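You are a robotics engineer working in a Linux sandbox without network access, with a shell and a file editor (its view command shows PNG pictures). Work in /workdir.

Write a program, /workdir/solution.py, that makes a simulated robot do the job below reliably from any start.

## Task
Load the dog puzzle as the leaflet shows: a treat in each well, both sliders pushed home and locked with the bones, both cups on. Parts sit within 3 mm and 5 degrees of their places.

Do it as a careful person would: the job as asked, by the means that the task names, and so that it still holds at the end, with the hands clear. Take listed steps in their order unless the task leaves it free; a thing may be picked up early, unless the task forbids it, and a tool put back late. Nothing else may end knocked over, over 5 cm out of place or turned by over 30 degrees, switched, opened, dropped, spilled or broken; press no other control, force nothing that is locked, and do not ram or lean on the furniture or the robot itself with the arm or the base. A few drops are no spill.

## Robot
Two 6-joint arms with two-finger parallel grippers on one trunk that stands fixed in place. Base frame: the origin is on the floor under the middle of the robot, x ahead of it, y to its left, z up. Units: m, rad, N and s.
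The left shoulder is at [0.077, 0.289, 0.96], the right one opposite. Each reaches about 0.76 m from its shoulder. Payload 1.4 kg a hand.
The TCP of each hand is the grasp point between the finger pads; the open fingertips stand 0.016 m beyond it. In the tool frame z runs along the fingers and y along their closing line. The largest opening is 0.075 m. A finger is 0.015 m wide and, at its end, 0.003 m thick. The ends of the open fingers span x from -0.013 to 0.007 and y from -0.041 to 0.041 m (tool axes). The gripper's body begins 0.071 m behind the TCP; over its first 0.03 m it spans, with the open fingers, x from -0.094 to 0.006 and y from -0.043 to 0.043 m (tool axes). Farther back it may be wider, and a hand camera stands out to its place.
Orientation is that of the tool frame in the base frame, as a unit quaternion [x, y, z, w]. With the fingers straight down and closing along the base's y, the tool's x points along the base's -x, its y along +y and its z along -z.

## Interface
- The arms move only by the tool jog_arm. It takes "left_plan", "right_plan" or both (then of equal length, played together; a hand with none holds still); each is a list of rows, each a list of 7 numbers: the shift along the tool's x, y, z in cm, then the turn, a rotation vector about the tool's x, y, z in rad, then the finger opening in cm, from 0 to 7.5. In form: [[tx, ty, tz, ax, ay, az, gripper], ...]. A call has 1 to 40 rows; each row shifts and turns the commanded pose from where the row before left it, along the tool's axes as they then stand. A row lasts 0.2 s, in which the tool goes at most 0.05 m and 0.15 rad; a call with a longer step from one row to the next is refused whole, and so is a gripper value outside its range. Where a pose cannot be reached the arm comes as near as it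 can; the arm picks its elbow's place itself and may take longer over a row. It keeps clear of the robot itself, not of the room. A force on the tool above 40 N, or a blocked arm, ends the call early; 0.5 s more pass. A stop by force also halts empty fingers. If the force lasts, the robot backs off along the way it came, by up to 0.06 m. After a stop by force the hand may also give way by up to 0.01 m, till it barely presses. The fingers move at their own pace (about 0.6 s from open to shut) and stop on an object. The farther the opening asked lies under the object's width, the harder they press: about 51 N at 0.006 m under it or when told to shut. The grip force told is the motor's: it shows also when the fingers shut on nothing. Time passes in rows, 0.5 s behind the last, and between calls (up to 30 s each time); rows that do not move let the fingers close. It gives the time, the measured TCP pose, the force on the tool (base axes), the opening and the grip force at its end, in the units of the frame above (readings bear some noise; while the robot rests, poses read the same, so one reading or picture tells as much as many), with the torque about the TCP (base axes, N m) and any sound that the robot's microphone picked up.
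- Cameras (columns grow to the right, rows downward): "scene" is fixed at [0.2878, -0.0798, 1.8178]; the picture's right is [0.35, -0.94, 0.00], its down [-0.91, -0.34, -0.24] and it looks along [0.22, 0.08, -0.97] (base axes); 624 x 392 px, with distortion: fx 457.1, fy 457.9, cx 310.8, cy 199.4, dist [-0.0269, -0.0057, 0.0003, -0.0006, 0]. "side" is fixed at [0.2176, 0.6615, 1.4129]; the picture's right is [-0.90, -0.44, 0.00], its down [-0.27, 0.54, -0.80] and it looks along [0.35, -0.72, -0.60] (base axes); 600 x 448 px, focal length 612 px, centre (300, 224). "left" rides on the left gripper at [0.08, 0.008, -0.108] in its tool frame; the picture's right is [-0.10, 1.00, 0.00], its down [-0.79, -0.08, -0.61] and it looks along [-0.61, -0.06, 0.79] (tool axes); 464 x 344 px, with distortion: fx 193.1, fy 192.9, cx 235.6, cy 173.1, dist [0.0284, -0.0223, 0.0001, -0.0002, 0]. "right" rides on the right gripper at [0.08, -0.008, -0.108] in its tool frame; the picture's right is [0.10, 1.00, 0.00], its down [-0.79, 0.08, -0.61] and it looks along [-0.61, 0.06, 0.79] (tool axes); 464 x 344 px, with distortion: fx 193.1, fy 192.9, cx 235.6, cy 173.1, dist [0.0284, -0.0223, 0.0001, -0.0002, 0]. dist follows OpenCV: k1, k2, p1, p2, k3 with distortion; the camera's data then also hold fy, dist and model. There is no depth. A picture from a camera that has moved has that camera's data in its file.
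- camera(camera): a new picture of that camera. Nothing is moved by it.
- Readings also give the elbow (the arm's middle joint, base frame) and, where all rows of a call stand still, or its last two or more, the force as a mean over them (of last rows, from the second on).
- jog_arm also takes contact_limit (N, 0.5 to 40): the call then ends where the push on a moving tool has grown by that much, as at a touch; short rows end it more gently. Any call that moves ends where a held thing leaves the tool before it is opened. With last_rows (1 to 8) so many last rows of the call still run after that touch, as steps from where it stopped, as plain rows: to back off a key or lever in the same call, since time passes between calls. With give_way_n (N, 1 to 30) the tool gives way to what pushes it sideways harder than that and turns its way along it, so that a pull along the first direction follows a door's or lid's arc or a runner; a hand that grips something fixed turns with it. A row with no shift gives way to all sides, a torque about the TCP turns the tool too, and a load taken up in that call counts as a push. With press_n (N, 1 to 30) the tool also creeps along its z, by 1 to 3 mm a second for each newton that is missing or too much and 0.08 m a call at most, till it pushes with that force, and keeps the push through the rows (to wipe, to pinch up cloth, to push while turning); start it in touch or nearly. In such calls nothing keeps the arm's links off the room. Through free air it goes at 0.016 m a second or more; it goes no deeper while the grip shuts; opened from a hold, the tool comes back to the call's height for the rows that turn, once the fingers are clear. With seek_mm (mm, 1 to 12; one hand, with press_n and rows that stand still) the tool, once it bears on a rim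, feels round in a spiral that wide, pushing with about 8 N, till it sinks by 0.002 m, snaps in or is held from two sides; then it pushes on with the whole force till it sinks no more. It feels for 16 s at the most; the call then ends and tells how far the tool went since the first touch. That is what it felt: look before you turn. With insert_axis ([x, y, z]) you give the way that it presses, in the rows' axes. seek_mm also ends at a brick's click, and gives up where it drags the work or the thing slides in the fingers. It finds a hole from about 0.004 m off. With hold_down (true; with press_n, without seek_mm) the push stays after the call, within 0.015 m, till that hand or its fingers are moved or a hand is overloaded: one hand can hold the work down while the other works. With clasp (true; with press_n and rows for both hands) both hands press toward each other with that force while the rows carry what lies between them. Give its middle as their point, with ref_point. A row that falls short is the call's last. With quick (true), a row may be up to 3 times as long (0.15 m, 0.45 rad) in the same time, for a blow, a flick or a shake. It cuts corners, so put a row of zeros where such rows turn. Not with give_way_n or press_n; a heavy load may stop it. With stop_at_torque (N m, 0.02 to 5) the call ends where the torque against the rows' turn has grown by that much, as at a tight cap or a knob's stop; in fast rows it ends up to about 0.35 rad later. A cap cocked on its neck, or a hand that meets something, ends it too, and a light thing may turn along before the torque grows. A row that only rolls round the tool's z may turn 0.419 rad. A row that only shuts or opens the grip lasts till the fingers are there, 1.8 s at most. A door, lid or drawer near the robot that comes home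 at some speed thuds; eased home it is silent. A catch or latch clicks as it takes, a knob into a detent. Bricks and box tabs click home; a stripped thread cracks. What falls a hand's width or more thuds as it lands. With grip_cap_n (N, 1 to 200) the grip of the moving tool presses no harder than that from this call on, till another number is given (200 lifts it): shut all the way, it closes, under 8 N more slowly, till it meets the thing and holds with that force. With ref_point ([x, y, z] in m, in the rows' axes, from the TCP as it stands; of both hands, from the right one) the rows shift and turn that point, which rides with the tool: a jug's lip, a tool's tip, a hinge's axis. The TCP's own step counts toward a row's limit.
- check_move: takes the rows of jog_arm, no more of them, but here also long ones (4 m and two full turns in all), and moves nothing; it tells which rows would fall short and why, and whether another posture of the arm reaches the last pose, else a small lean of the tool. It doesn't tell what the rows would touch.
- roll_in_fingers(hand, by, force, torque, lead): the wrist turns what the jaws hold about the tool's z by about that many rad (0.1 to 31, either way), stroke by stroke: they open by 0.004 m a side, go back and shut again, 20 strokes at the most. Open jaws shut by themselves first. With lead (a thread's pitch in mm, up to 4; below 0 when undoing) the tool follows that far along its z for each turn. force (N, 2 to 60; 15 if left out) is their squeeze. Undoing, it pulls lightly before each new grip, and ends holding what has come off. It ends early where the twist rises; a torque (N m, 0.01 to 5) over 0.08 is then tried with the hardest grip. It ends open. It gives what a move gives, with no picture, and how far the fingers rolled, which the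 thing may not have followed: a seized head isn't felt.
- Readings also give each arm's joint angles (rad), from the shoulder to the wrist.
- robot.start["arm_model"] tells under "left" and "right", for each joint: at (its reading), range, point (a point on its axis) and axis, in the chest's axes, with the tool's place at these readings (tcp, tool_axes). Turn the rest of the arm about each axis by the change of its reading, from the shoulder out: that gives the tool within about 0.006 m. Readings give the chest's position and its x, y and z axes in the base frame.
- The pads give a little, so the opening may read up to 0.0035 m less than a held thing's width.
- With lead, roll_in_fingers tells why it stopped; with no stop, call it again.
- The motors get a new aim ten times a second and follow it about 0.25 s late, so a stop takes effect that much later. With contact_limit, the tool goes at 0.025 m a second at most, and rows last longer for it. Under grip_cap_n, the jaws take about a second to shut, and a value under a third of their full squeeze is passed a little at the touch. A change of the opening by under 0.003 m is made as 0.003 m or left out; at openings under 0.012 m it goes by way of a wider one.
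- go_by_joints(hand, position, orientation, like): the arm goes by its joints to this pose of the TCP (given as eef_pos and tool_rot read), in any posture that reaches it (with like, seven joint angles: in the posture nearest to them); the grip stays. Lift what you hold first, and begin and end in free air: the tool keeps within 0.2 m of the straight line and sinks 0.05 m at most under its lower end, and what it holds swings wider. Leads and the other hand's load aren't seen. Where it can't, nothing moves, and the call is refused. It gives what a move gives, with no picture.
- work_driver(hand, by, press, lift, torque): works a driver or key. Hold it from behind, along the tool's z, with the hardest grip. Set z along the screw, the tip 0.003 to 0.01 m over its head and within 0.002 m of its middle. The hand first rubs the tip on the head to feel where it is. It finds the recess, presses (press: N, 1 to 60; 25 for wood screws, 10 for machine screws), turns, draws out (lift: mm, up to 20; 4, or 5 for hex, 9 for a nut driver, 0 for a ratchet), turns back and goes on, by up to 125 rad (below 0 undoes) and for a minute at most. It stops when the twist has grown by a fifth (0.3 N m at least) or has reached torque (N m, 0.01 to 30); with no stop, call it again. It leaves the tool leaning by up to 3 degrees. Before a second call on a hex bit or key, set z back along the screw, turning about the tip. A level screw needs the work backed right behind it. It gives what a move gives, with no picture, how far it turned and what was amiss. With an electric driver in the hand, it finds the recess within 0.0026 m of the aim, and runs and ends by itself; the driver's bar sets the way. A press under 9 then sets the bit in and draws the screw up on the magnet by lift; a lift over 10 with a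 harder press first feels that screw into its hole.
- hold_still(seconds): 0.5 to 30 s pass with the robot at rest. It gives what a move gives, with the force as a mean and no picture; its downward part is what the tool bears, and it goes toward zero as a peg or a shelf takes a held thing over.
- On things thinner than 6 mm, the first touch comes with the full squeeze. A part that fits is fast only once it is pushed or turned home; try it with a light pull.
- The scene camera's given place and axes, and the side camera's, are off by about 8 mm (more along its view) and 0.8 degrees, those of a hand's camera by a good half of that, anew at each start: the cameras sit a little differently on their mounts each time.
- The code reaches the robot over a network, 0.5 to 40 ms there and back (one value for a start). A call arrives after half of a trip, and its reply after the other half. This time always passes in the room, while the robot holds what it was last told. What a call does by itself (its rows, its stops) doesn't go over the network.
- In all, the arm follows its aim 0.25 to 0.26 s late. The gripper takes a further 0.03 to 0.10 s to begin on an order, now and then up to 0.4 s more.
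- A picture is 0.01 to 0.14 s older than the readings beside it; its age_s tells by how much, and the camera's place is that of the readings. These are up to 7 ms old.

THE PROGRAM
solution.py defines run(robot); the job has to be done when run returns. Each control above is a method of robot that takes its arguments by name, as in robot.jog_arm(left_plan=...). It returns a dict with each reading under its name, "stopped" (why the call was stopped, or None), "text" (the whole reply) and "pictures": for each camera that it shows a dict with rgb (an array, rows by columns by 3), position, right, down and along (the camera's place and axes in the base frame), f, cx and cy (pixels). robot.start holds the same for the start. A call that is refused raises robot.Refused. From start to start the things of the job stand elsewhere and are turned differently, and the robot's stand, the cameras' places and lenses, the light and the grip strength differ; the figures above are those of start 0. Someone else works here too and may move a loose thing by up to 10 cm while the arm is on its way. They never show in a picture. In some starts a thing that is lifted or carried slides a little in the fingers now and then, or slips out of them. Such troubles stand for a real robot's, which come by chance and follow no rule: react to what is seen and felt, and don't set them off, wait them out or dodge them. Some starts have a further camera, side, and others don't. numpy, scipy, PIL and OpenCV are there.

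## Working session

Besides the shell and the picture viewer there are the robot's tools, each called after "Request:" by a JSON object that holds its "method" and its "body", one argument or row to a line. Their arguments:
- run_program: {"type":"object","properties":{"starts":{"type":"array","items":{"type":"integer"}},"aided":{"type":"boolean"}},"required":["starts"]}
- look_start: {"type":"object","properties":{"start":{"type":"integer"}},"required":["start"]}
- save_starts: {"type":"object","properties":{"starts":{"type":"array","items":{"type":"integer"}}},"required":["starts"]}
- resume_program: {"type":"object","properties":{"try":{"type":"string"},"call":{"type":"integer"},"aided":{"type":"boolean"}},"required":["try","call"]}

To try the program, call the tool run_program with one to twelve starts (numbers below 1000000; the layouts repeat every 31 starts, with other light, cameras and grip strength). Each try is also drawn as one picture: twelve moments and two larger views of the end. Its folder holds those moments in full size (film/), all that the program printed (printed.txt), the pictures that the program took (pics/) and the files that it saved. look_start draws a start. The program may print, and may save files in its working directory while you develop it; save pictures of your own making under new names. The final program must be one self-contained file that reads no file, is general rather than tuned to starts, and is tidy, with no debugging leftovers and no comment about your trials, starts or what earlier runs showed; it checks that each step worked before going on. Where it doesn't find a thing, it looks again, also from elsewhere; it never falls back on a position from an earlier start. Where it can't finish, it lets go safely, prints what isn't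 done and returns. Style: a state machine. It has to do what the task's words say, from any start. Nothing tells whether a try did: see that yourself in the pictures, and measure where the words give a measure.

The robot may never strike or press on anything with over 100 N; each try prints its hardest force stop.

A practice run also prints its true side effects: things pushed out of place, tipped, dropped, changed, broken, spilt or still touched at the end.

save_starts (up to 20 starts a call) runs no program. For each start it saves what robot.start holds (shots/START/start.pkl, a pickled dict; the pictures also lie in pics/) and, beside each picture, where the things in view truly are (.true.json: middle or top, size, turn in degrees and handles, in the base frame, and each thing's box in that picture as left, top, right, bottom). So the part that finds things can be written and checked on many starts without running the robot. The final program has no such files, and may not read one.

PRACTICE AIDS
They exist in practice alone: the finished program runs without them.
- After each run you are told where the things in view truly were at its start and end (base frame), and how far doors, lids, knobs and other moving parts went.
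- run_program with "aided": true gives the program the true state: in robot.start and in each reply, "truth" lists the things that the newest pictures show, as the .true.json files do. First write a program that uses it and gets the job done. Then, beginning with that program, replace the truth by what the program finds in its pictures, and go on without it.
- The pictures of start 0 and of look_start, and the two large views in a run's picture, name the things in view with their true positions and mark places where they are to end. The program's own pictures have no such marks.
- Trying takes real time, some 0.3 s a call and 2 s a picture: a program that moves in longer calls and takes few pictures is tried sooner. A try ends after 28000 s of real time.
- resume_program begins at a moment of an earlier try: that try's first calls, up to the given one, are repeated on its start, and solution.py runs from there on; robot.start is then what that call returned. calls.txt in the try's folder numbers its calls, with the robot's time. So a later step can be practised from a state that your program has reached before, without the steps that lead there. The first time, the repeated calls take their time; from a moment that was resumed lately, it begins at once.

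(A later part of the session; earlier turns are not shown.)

```bash
cd /workdir; ls; cat build.sh; wc -l src/*
```

```text
bak
build.sh
dev
pics
runs
shots
solution.py
src
start0
tab.py
v
#!/bin/sh
# build.sh [dev]
cd /workdir
cat src/*.py > solution.py
[ "$1" = dev ] && cat dev/devtail.py >> solution.py
python3 -m py_compile solution.py; rm -rf __pycache__; wc -l solution.py
   153 src/10_geometry.py
   272 src/20_shapes.py
   156 src/30_picture.py
   154 src/40_finders.py
   307 src/50_arm.py
   267 src/60_world.py
   276 src/70_plan.py
   550 src/80_job.py
  2135 total
```

```bash
cd /workdir; cat src/10_geometry.py src/20_shapes.py src/30_picture.py
```

```text
from collections import Counter
from contextlib import suppress
from dataclasses import dataclass
from enum import Enum, auto
from itertools import product

import cv2
import numpy as np
from numpy.linalg import inv, norm
from scipy.spatial import ConvexHull
from scipy.spatial.transform import Rotation

MM = 0.001
DEG = np.pi / 180
UP = np.array([0.0, 0.0, 1.0])
TABLE_Z = 0.740


# ---------------------------------------------------------------- geometry

def rot(vector):
    return cv2.Rodrigues(np.array(vector, float))[0]


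def rotvec(matrix):
    return Rotation.from_matrix(matrix).as_rotvec()


def about(axis, angle):
    """Rotations about the x, y or z axis (0, 1, 2), one for each angle."""
    out = np.zeros(np.shape(angle) + (3, 3))
    a, b = (axis + 1) % 3, (axis + 2) % 3
    out[..., axis, axis] = 1
    out[..., a, a] = out[..., b, b] = np.cos(angle)
    out[..., b, a], out[..., a, b] = np.sin(angle), -np.sin(angle)
    return out


def pose(matrix=np.eye(3), place=(0, 0, 0)):
    out = np.zeros(np.shape(matrix)[:-2] + (4, 4))
    out[..., :3, :3], out[..., :3, 3], out[..., 3, 3] = matrix, place, 1
    return out


def shift(*place):
    return pose(place=np.ravel(place))


def flat(x, y, z, yaw=0.0):
    return pose(rot([0, 0, yaw]), (x, y, z))


def from_twist(twist):
    """A pose from (rotation vector, shift)."""
    return pose(rot(twist[:3]), twist[3:])


def to_twist(frame):
    return np.r_[rotvec(frame[:3, :3]), frame[:3, 3]]


def raised(frame, height):
    return shift(0, 0, height) @ frame


def between(start, end, share):
    turn = rotvec(end[:3, :3] @ start[:3, :3].T)
    return pose(rot(share * turn) @ start[:3, :3], start[:3, 3] + share * (end - start)[:3, 3])


def apart(a, b):
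    """The distance and the angle between two poses."""
    return norm((a - b)[:3, 3]), norm(rotvec(a[:3, :3].T @ b[:3, :3]))


def carry(frame, points):
    return np.asarray(points) @ frame[:3, :3].T + frame[:3, 3]


def squared(matrix):
    """The rotation nearest to a rounded matrix."""
    u, _, v = np.linalg.svd(matrix)
    return u @ v


def unit(vectors):
    return vectors / np.maximum(norm(vectors, axis=-1, keepdims=True), 1e-12)


def yaw_of(frame):
    return np.arctan2(frame[1, 0], frame[0, 0])


def tilt_of(frame):
    return np.arccos(np.clip(frame[2, 2], -1, 1))


def wrap(angle, period=2 * np.pi):
    return (angle + period / 2) % period - period / 2


def ramp(value, low, high):
    return np.clip((value - low) / (high - low), 0, 1)


def box_distance(points, half, corner=0.0):
    """Signed distance in the plane from a centred rectangle with round corners."""
    return prism_distance(*(np.abs(points[..., k]) - half[k] + corner for k in (0, 1))) - corner


def prism_distance(beside, above):
    """Signed distance from an upright prism, given those from its walls and from its top."""
    return np.sqrt(np.maximum(beside, 0) ** 2 + np.maximum(above, 0) ** 2) + np.minimum(np.maximum(beside, above), 0)


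def inside_hull(planes, points, margin=0.0):
    return (points @ planes[:, :-1].T + planes[:, -1]).max(-1) < margin


def hides(planes, eye, points, margin=0.0):
    """Whether a convex body, given by its planes, lies between the eye and each point."""
    at_eye = planes[:, :3] @ eye + planes[:, 3] - margin
    rate = (points - eye) @ planes[:, :3].T
    cut = -at_eye / np.where(np.abs(rate) < 1e-12, 1e-12, rate)
    enter = np.where(rate < 0, cut, 0).max(1)
    leave = np.where(rate >= 0, cut, 1).min(1)
    return np.maximum(enter, 0) < np.minimum(leave, 1)


def contour(pieces, project, spacing):
    """Points on the outer outline that a body of convex pieces has under a projection, with their normals there."""
    hulls = []
    for piece in pieces:
        pixels = project(piece)
        order = cv2.convexHull(pixels.astype(np.float32), returnPoints=False).ravel()
        order = np.r_[order, order[0]]
        sides = np.diff(pixels[order], axis=0)
        normals = unit(np.c_[sides[:, 1], -sides[:, 0]])
        lines = np.c_[normals, -(normals * pixels[order[:-1]]).sum(1)]
        length = np.r_[0, np.cumsum(norm(sides, axis=1))]
        at = np.linspace(0, length[-1], int(np.clip(length[-1] / spacing, 4, 400)), endpoint=False)
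        side = np.searchsorted(length, at, "right") - 1
        share = ((at - length[side]) / (length[side + 1] - length[side]))[:, None]
        hulls.append((piece[order[side]] * (1 - share) + piece[order[side + 1]] * share, normals[side], lines))
    kept = []
    for points, normals, own in hulls:
        beyond, free = project(points) + normals, np.ones(len(points), bool)
        for _, _, lines in hulls:
            if lines is not own:
                free &= ~inside_hull(lines, beyond, 0.3)
        kept.append(np.c_[points, normals][free])
    kept = np.vstack(kept)
    return kept[:, :3], kept[:, 3:]


# ---------------------------------------------------------------- shapes (written in mm)

def arc(radius, z, x=0.0, y=0.0, count=32, start=0.0, end=2 * np.pi, stretch=1.0):
    """Points along a level arc, each followed by its outward direction."""
    turn = start + (np.arange(count) + 0.5) / count * (end - start)
    points = np.c_[x + radius * np.cos(turn), y + stretch * radius * np.sin(turn), np.full(count, z)]
    return np.c_[points * MM, unit(np.c_[np.cos(turn), np.sin(turn) / stretch, np.zeros(count)])]


def line(a, b, z, count):
    """Points along a level line, each followed by the direction to the line's right."""
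    share = (np.arange(count)[:, None] + 1) / (count + 1)
    points = np.c_[np.multiply(a, 1 - share) + np.multiply(b, share), np.full(count, z)]
    return np.c_[points * MM, np.tile(unit(np.array([b[1] - a[1], a[0] - b[0], 0.0])), (count, 1))]


def mirrored(rows, axes="x"):
    for axis in axes:
        signs = np.ones(rows.shape[1])
        signs[["xy".index(axis), 3 + "xy".index(axis)]] = -1
        rows = np.vstack([rows, rows * signs])
    return rows


def turned(*profile, x=0.0, y=0.0, count=32):
    """The corners of a round body with the given (radius, height) profile."""
    return np.vstack([arc(radius, z, x, y, count)[:, :3] for radius, z in profile])


def block(xs, ys, zs):
    return np.array([[x, y, z] for x in xs for y in ys for z in zs]) * MM


def planes_of(corners):
    return np.unique(ConvexHull(corners).equations.round(6), axis=0)


def chroma(rgb):
    """Red against green, yellow against blue, and the brightness."""
    light = rgb.mean(-1)
    red, green, blue = np.moveaxis(rgb, -1, 0)
    return (red - green) / (light + 20), ((red + green) / 2 - blue) / (light + 20), light


def like_board(rgb):
    a, b, _ = chroma(rgb)
    return ramp(-a, 0.08, 0.18) * ramp(-b, -0.18, -0.05)


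def like_table(rgb, valid):
    """What has the hue of the brown that fills most of a picture; glare only makes it paler."""
    a, b, _ = chroma(rgb)
    brown = valid & (a > 0.1)
    tint = (a + 1j * b) / complex(np.median(a[brown]), np.median(b[brown]))
    return (tint.real > 0.25) & (np.abs(tint.imag) < 0.25 * tint.real)


def like_metal(rgb):
    a, b, _ = chroma(rgb)
    return ramp(-np.abs(a), -0.16, -0.1) * ramp(-np.abs(b), -0.32, -0.22)


def like_cup(rgb):
    a, b, _ = chroma(rgb)
    return ramp(-a, -0.06, 0.04) * ramp(b, 0.18, 0.32)


def like_slider(rgb):
    a, b, light = chroma(rgb)
    return np.maximum(ramp(a * (light + 20), 35, 60), ramp(a, 0.45, 0.65)) * ramp(b, 0.2, 0.35)


def like_treat(rgb):
    a, b, light = chroma(rgb)
    shade = 1 - 0.7 * ramp(-light, -45, -15)
    return ramp(a, 0.04 * shade, 0.14 * shade) * ramp(b, -0.05, 0.08 * shade)


def like_bone(rgb):
    a, b, light = chroma(rgb)
    return ramp(-np.abs(a - 0.02), -0.2, -0.11) * ramp(-np.abs(b - 0.08), -0.36, -0.24) * ramp(light, 35, 70)


class Kind:
    """A kind of part. Its frame stands on its foot, z up, x along its length."""

    def __init__(self, name, like, pieces, face, rims, period, colour_weight):
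        self.name, self.like, self.pieces = name, like, pieces
        self.part = self                        # the same part upright
        self.own = np.eye(4)                    # the frame of that part in this one
        self.face = face                        # the level outline by which it is searched for
        self.rims = np.vstack([face, *rims])    # all level edges that show from above
        self.period = period                    # the turn after which it looks the same; 0: round
        self.colour_weight = colour_weight
        self.planes = [planes_of(piece) for piece in pieces]
        self.corners = np.vstack(pieces)
        self.height = self.corners[:, 2].max()
        self.radius = norm(self.corners[:, :2], axis=1).max()
        self.foot = pieces[0][:, 1].max()       # half the width of what it stands on

    def face_seen(self, yaw, ray):
        """The face's points and outward directions in the plane, for a part so turned and seen along a ray."""
        return (self.face[:, k:k + 2] @ about(2, yaw)[:2, :2].T for k in (0, 3))


class Fallen(Kind):
    """A part that has toppled towards +x, after a turn about its own axis. This frame is level all the same."""

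    def __init__(self, part, turn, tilt, handle, width, ways_up, becomes=None):
        own = pose(about(1, tilt * DEG) @ about(2, turn * DEG))
        x, _, z = carry(own, part.corners).T
        own = shift(-(x.min() + x.max()) / 2, 0, -z.min()) @ own
        super().__init__(f"fallen {part.name}", part.like, [carry(own, piece) for piece in part.pieces],
                         arc(10, np.ptp(z) / 2 / MM), [], 2 * np.pi, min(part.colour_weight, 0.5))
        self.part, self.own, self.rims, self.foot = part, own, self.rims[:0], 0.7 * self.radius
        self.handle, self.width = carry(own, np.multiply(handle, MM)), width    # where it is gripped along y
        self.ways_up = np.multiply(ways_up, DEG)    # turns back after which it comes to rest as `becomes`, best first
        self.becomes = becomes or part

    def face_seen(self, yaw, ray):
        def shadow(points):
            points = points @ about(2, yaw).T
            return (points[:, :2] - ray[:2] * (points[:, 2:] - self.face[0, 2]) / ray[2]) / MM

        points, normals = contour(self.pieces, shadow, 2.5)
        return shadow(points) * MM, normals


QUARTERS = [(1, 1), (1, -1), (-1, 1), (-1, -1)]

TREAT = Kind("treat", like_treat, [turned((9.3, 0), (11.3, 2), (11.3, 11.8))],
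             arc(11.2, 11.6, count=48), [], 0, 0.0)
SLIDER = Kind("slider", like_slider,
              [np.vstack([turned((5, 0), (5, 5.5), x=20.55 * i, y=16.75 * j, count=12) for i, j in QUARTERS]),
               turned((8.3, 5.5), (8.3, 26))],
              mirrored(np.vstack([line((25.55, 0), (25.55, 16.75), 5.5, 12), line((20.55, 21.75), (0, 21.75), 5.5, 14),
                                  arc(5, 5.5, 20.55, 16.75, 4, 0, np.pi / 2)]), "xy"),
              [arc(8.25, 26)], np.pi, 0.5)
BONE = Kind("bone", like_bone,
            [turned((8, 0), (10, 2.3), (10, 30)), block((-16, 16), (-7, 7), (30, 42))]
            + [turned((6.5, 30), (6.5, 42), x=16 * i, y=5.5 * j, count=16) for i, j in QUARTERS],
            mirrored(np.vstack([line((9.5, 7), (0, 7), 42, 6), arc(6.5, 42, 16, 5.5, 16, -0.8, 2.7)]), "xy"),
            [], np.pi, 0.15)
CUP = Kind("cup", like_cup,
           [turned((25, 0), (26.2, 1.5), (26.2, 15), (23.3, 23.7), (9.1, 31), count=48), turned((9.2, 31), (9.2, 44.9))],
           arc(23.3, 23.7, count=64), [arc(9.2, 44.9)], 0, 0.7)
KNOB_RADIUS = 8.3 * MM
KINDS = [CUP, SLIDER, BONE, TREAT]
BONE_ON_SIDE = Fallen(BONE, 90, 86, (0, 0, 36), 45, (84, 79, 75))
FALLEN = [BONE_ON_SIDE, Fallen(BONE, 0, 66, (-16.5, 0, 36), 24, (66, 61, 56)),
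          Fallen(BONE, 90, 180, (0, 0, 13), 20, (80, 70, 60), BONE_ON_SIDE),
          Fallen(CUP, 0, 124, (0, 0, 10), 52.4, (100, 92, 84)), Fallen(TREAT, 0, 90, (0, 0, 9), 22.6, (75, 65, 55)),
          Fallen(SLIDER, 0, 130, (-8, 0, 3), 43.5, (95, 85, 75)), Fallen(SLIDER, 90, 123, (0, 6, 3), 51, (95, 85, 75))]

# The board's frame lies in the middle of its top, x along its length, the channels towards +y.
BOARD_HALF = np.array([150.1, 95.3]) * MM
BOARD_HEIGHT = 34 * MM
CHANNEL_Y, CHANNEL_FLOOR = 46.0, -10.0
ENTRY_X, LIP_X, END_X = 26.2, 84.9, 138.3
ENTRY_HALF, LIP_HALF = 22.65, 17.75
HOLE_X, HOLE_RADIUS, HOLE_FLOOR = 73.5, 10.25, -25.0
WELL_X, WELL_RADIUS, WELL_FLOOR = 112.0, 16.7, -25.0
SEAT_X, SEAT_Y, SEAT_RADIUS, SEAT_FLOOR = 87.9, -48.2, 27.0, -6.2
CUP_WELL_RADIUS, CUP_WELL_FLOOR = 17.8, -14.0
TRAY_HALF = np.array([115.0, 125.0]) * MM
TRAY_FLOOR, TRAY_RIM, TRAY_WALL, TRAY_CORNER = 4 * MM, 12 * MM, 4 * MM, 13 * MM
TRAY_EDGES = mirrored(np.vstack([line((115, 0), (115, 112), 0, 28), line((102, 125), (0, 125), 0, 26),
                                 arc(13, 0, 102, 112, 3, 0, np.pi / 2)]), "xy")
OUTER, RECESS, PAINT = range(3)


def board_edges():
    """Rows of: point, direction to the darker or outer side, sort of edge."""
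    low, high = CHANNEL_Y - ENTRY_HALF, CHANNEL_Y + ENTRY_HALF
    near, far = CHANNEL_Y - LIP_HALF, CHANNEL_Y + LIP_HALF
    inward = np.array([1, 1, 1, -1, -1, -1])
    sorts = {
        OUTER: [line((133.2, 95.3), (0, 95.3), 0, 30), line((0, -95.3), (133.2, -95.3), 0, 30),
                line((150.1, -78.4), (150.1, 78.4), 0, 36), arc(16.9, 0, 133.2, 78.4, 5, 0, np.pi / 2),
                arc(16.9, 0, 133.2, -78.4, 5, -np.pi / 2, 0)],
        RECESS: [line((ENTRY_X, high), (LIP_X, high), 0, 20), line((LIP_X, low), (ENTRY_X, low), 0, 20),
                 line((LIP_X, far), (END_X, far), 0, 20), line((END_X, near), (LIP_X, near), 0, 20),
                 line((ENTRY_X, low), (ENTRY_X, high), 0, 16), line((END_X, far), (END_X, near), 0, 13),
                 arc(HOLE_RADIUS, CHANNEL_FLOOR, HOLE_X, CHANNEL_Y, 24) * inward,
                 arc(WELL_RADIUS, CHANNEL_FLOOR, WELL_X, CHANNEL_Y, 32) * inward,
                 arc(SEAT_RADIUS, 0, SEAT_X, SEAT_Y, 60) * inward,
                 arc(CUP_WELL_RADIUS, SEAT_FLOOR, SEAT_X, SEAT_Y, 36) * inward],
        PAINT: [arc(11.3, 0, 0, -42.95, 14, -np.pi / 2, np.pi / 2, stretch=0.81),
                arc(4.5, 0, 5.5, -21.95, 14, stretch=1.33), arc(4.5, 0, 14.6, -30.85, 14, stretch=1.33)]}
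    return mirrored(np.vstack([np.c_[rows, np.full(len(rows), sort)] for sort in sorts for rows in sorts[sort]]))


BOARD_EDGES = board_edges()


def recesses(points):
    """The board's recesses from the shallowest on, each as its signed distance in the plane and its floor."""
    x, y = np.abs(points[..., 0]) / MM, points[..., 1] / MM
    entry, lips = (prism_distance(np.maximum(ENTRY_X - x, x - end), np.abs(y - CHANNEL_Y) - half)
                   for end, half in ((LIP_X, ENTRY_HALF), (END_X, LIP_HALF)))
    seat, hole, well = (np.hypot(x - a, y - b) for a, b in ((SEAT_X, SEAT_Y), (HOLE_X, CHANNEL_Y), (WELL_X, CHANNEL_Y)))
    rows = [(seat - SEAT_RADIUS, SEAT_FLOOR), (np.minimum(entry, lips), CHANNEL_FLOOR),
            (seat - CUP_WELL_RADIUS, CUP_WELL_FLOOR), (np.minimum(hole - HOLE_RADIUS, well - WELL_RADIUS), WELL_FLOOR)]
    return [(distance * MM, floor * MM) for distance, floor in rows]


def board_height(points, radius=0.0):
    """The height at which a disc would rest at each place."""
    height = np.where(box_distance(points, BOARD_HALF, 17 * MM) > radius, -BOARD_HEIGHT, 0.0)
    for distance, floor in recesses(points):
        height = np.where(distance < -radius, floor, height)
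    return height


def board_distance(points):
    beside, z = box_distance(points, BOARD_HALF, 17 * MM), points[..., 2]
    nearest = np.inf
    for distance, floor in recesses(points)[::-1]:
        nearest = np.minimum(nearest, prism_distance(beside, z - floor))
        beside = np.maximum(beside, -distance)
    return np.minimum(nearest, prism_distance(beside, z))


def board_hides(eye, points):
    hidden = points[:, 2] < board_height(points, -1.5 * MM) - 1.5 * MM
    for level in np.array([0, SEAT_FLOOR, CHANNEL_FLOOR]) * MM:
        crossing = points + (eye - points) * (level - points[:, 2:]) / (eye[2] - points[:, 2:])
        hidden |= (points[:, 2] < level - 1 * MM) & (board_height(crossing, 0.7 * MM) >= level)
    return hidden


# The hand, in the tool's frame.
WIDE_OPEN = 75 * MM
PAD = np.array([-2.5, 0, 9.5]) * MM          # the middle of the fingertips
DOWNWARD = np.diag([-1.0, 1.0, -1.0])


def hand_pieces(opening):
    """Convex bodies that cover the fingers and the gripper at this opening."""
    gap = opening / MM / 2
    sections = [block((-8, 5), (gap, gap + 3.2), (16,)), block((-24, 4), (gap, gap + 8.5), (-6,)),
                block((-46, 4), (gap, gap + 20), (-31,)), block((-62, 4), (gap, gap + 33), (-58,))]
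    finger = [np.vstack(pair) for pair in zip(sections, sections[1:])]
    rack = block((-72, 6), (-gap - 33, gap + 33), (-58, -71))
    body = block((-94, 8), (-62, 62), (-71, -110))
    return finger + [piece * (1, -1, 1) for piece in finger] + [rack, body]


def hand_points(opening):
    """Points on the fingers, the gripper and its camera."""
    rod = block((0, 78), (-14, 14), (-108, -124))
    camera = block((-13, 13), (-22, 22), (1, -25)) @ about(1, -37.7 * DEG).T + np.array([80, 0, -108]) * MM
    points = []
    for corners in [*hand_pieces(opening), rod, camera]:
        lattice = np.stack(np.meshgrid(*[np.linspace(0, 1, 4)] * 3), -1).reshape(-1, 1, 3)
        lattice = lattice[(lattice % 1 == 0).any(-1).ravel()]
        points.append(np.prod(1 - np.abs(lattice - block(*[(0, 1)] * 3) / MM), -1) @ corners)
    return np.vstack(points)


def finger_outline(opening):
    """The fingertips' outline as the hand's camera sees it: points, tangents, outward directions."""
    corners = np.array([[-36.2, 1.05, -20.6], [-8.4, 0.55, 15.4], [4.2, 0.55, 15.4],
                        [4.2, 3.3, 15.4], [1.7, 9.1, -6.6], [1.7, 19.0, -30.6]]) * MM
    rows = []
    for k, (count, away) in enumerate([(14, (0, -1, 0)), (4, (0, -1, 0)), (2, UP), (10, (0, 1, 0)), (14, (0, 1, 0))]):
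        for point in np.linspace(corners[k], corners[k + 1], count + 2)[1:-1]:
            rows.append([point + (0, opening / 2, 0), unit(corners[k + 1] - corners[k]), away])
    rows = np.array(rows)
    return np.concatenate([rows, rows * (1, -1, 1)]).transpose(1, 0, 2)


# ---------------------------------------------------------------- pictures

FAINT, LIKELY, SURE = 0.13, 0.22, 0.5       # merits of a fit


class Picture:
    """One picture with its lens. Poses called `seen` are given in the camera's frame."""

    def __init__(self, data):
        self.data = data
        self.rgb = cv2.GaussianBlur(np.asarray(data["rgb"], np.float32), (0, 0), 0.6)
        self.size = np.array(self.rgb.shape[1::-1])
        self.focal = np.array([data["f"], data.get("fy", data["f"])])
        self.centre = np.array([data["cx"], data["cy"]])
        self.dist = np.array(data.get("dist", np.zeros(5)), float)
        axes = np.c_[data["right"], data["down"], data["along"]]
        self.told = pose(squared(axes), data["position"])
        self.camera = self.told
        self.blockers = []          # the gripper's pieces, as planes
        self.board = None           # the board's pose, where it may hide things

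    def project(self, points):
        xy = points[..., :2] / np.maximum(points[..., 2:], 0.005)
        x, y = xy[..., 0], xy[..., 1]
        k1, k2, p1, p2, k3 = self.dist
        r2 = np.minimum(x * x + y * y, 2.6)
        radial = 1 + r2 * (k1 + r2 * (k2 + r2 * k3))
        bent = np.stack([x * radial + 2 * p1 * x * y + p2 * (r2 + 2 * x * x),
                         y * radial + 2 * p2 * x * y + p1 * (r2 + 2 * y * y)], -1)
        return bent * self.focal + self.centre

    def sample(self, pixels, image=None):
        pixels = np.asarray(pixels, np.float32)
        return cv2.remap(self.rgb if image is None else image, pixels[..., 0], pixels[..., 1],
                         cv2.INTER_CUBIC, borderMode=cv2.BORDER_REPLICATE)

    def shows(self, points, others=()):
        """Which points (camera frame) lie in the picture, behind neither the gripper nor other bodies."""
        pixels = self.project(points)
        good = (points[:, 2] > 0.03) & (pixels > 3).all(1) & (pixels < self.size - 4).all(1)
        for planes in [*self.blockers, *others]:
            good[good] = ~hides(planes, np.zeros(3), points[good], 1.0 * MM)
        if self.board is not None:
            local = inv(self.board) @ self.camera
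            good[good] = ~board_hides(local[:3, 3], carry(local, points[good]))
        return good

    def from_above(self, middle, half, z, cell):
        """The picture laid on the level plane at height z: colours, what is valid, and the places."""
        xs, ys = (np.arange(-round(h / cell), round(h / cell) + 1) * cell + m for m, h in zip(middle, half))
        places = np.stack(np.meshgrid(xs, ys, [z]), -1)[:, :, 0]
        points = carry(inv(self.camera), places)
        coarse = points[::3, ::3]
        valid = self.shows(coarse.reshape(-1, 3)).reshape(coarse.shape[:2])
        valid = cv2.erode(valid.astype(np.uint8), np.ones((2, 2))).repeat(3, 0).repeat(3, 1)
        return self.sample(self.project(points)), valid[:len(ys), :len(xs)] > 0, places

    def clarity(self, pixels, normals):
        """How plainly the picture has edges across these normals: near 1 on a real outline, near 0 on a pattern."""
        steps = np.stack([normals, -normals, normals[:, ::-1] * (1, -1), normals[:, ::-1] * (-1, 1)], 1)
        level = np.log(np.maximum(self.sample(pixels[:, None] + steps), 0) + 15)
        across, along = (((level[:, k] - level[:, k + 1]) ** 2).sum(-1) for k in (0, 2))
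        return float(np.mean((across - along) / (across + along + 0.12 ** 2)))

    def find_edges(self, pixels, normals, reach, judge):
        """Look along each normal for the best edge; give its place and whether there is one.

        judge(inner, outer, step) rates the colours on the two sides of each possible edge.
        """
        along = np.arange(-reach - 2, reach + 2.01, 0.5)
        colours = self.sample(pixels[:, None] + normals[:, None] * along[:, None])
        step = colours[:, 5:-3] - colours[:, 3:-5]
        strength, fitness = judge(colours[:, :-8], colours[:, 8:], step)
        peak = np.zeros(strength.shape, bool)
        peak[:, 1:-1] = (strength[:, 1:-1] >= strength[:, 2:]) & (strength[:, 1:-1] > strength[:, :-2])
        along = along[4:-4]
        score = np.sqrt(np.maximum(strength, 0)) * fitness * peak * np.exp(-0.7 * (along / reach) ** 2)
        rows, best = np.arange(len(pixels)), np.clip(score.argmax(1), 1, len(along) - 2)
        before, at, after = (strength[rows, best + k] for k in (-1, 0, 1))
        offset = along[best] + 0.25 * np.clip((before - after) / np.minimum(before - 2 * at + after, -1e-6), -1, 1)
        return pixels + normals * offset[:, None], (score[rows, best] > 0.5) & (at > 2.5)


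@dataclass
class Fit:
    seen: np.ndarray
    agree: int = 0              # edge points that lie on the model
    share: float = 0.0          # their share of the points that should show
    clarity: float = 0.0
    anchor: np.ndarray = None   # the frame in which the information is given
    information: np.ndarray = None

    @property
    def merit(self):
        return self.share * self.clarity if self.agree >= 14 else 0.0


def best_fit(fits):
    """The best of some fits, which are made only till one is beyond doubt."""
    best = next(fits)
    while best.merit < SURE and (fit := next(fits, None)):
        best = max(best, fit, key=lambda fit: fit.merit)
    return best


def fit_edges(picture, seen, outline, reaches, sigma, anchor=None, prior=None):
    """Move a model till its outline lies on the picture's edges.

    outline(seen) gives model points, their normals in the picture and a judge for find_edges.
    The pose stays near `prior` by `sigma` (3 turns, 3 shifts) in the frame `anchor`.
    """
    prior = seen if prior is None else prior
    anchor = prior if anchor is None else anchor
    base = inv(anchor) @ prior
    twist = to_twist(inv(anchor) @ seen @ inv(base))
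    stiffness = np.diag(1 / np.square(sigma))
    for reach in reaches:
        points, all_normals, judge = outline(seen)
        if len(points) < 8:
            return Fit(seen)
        edges, found = picture.find_edges(picture.project(carry(seen, points)), all_normals, reach, judge)
        local, edges, normals = carry(base, points[found]), edges[found], all_normals[found]
        for _ in range(4):
            arms = local @ rot(twist[:3]).T
            placed = carry(anchor, arms + twist[3:])
            pixels = picture.project(placed)
            miss = ((pixels - edges) * normals).sum(1)
            slope = np.stack([((picture.project(placed + 1e-6 * axis) - pixels) * normals).sum(1)
                              for axis in anchor[:3, :3].T], 1) / 1e-6
            jacobian = np.c_[np.cross(arms, slope), slope]
            weight = 1 / (1 + (miss / (0.4 * reach)) ** 2) ** 2 / (0.4 * reach) ** 2
            information = jacobian.T @ (jacobian * weight[:, None])
            change = -np.linalg.solve(information + stiffness, jacobian.T @ (weight * miss) + stiffness @ twist)
            twist = np.r_[rotvec(rot(change[:3]) @ rot(twist[:3])), twist[3:] + change[3:]]
        seen = anchor @ from_twist(twist) @ base
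    agree = int((np.abs(miss) < 0.8).sum())
    clarity = picture.clarity(picture.project(carry(seen, points)), all_normals)
    return Fit(seen, agree, agree / len(points), clarity, anchor, information)


def outward(picture, seen, points, tangents, away):
    """Normals in the picture of model edges, pointing to the side of `away`."""
    pixels = picture.project(carry(seen, points))
    run = picture.project(carry(seen, points + 1e-4 * tangents)) - pixels
    normals = unit(np.c_[run[:, 1], -run[:, 0]])
    side = ((picture.project(carry(seen, points + 1e-4 * away)) - pixels) * normals).sum(1)
    return normals * np.where(side < 0, -1, 1)[:, None]


def silhouette(picture, seen, pieces, others=()):
    """Model points that show on the outer outline of a body, with their normals in the picture."""
    points, normals = contour(pieces, lambda points: picture.project(carry(seen, points)), 1.5)
    free = picture.shows(carry(seen, points), others)
    return points[free], normals[free]
```

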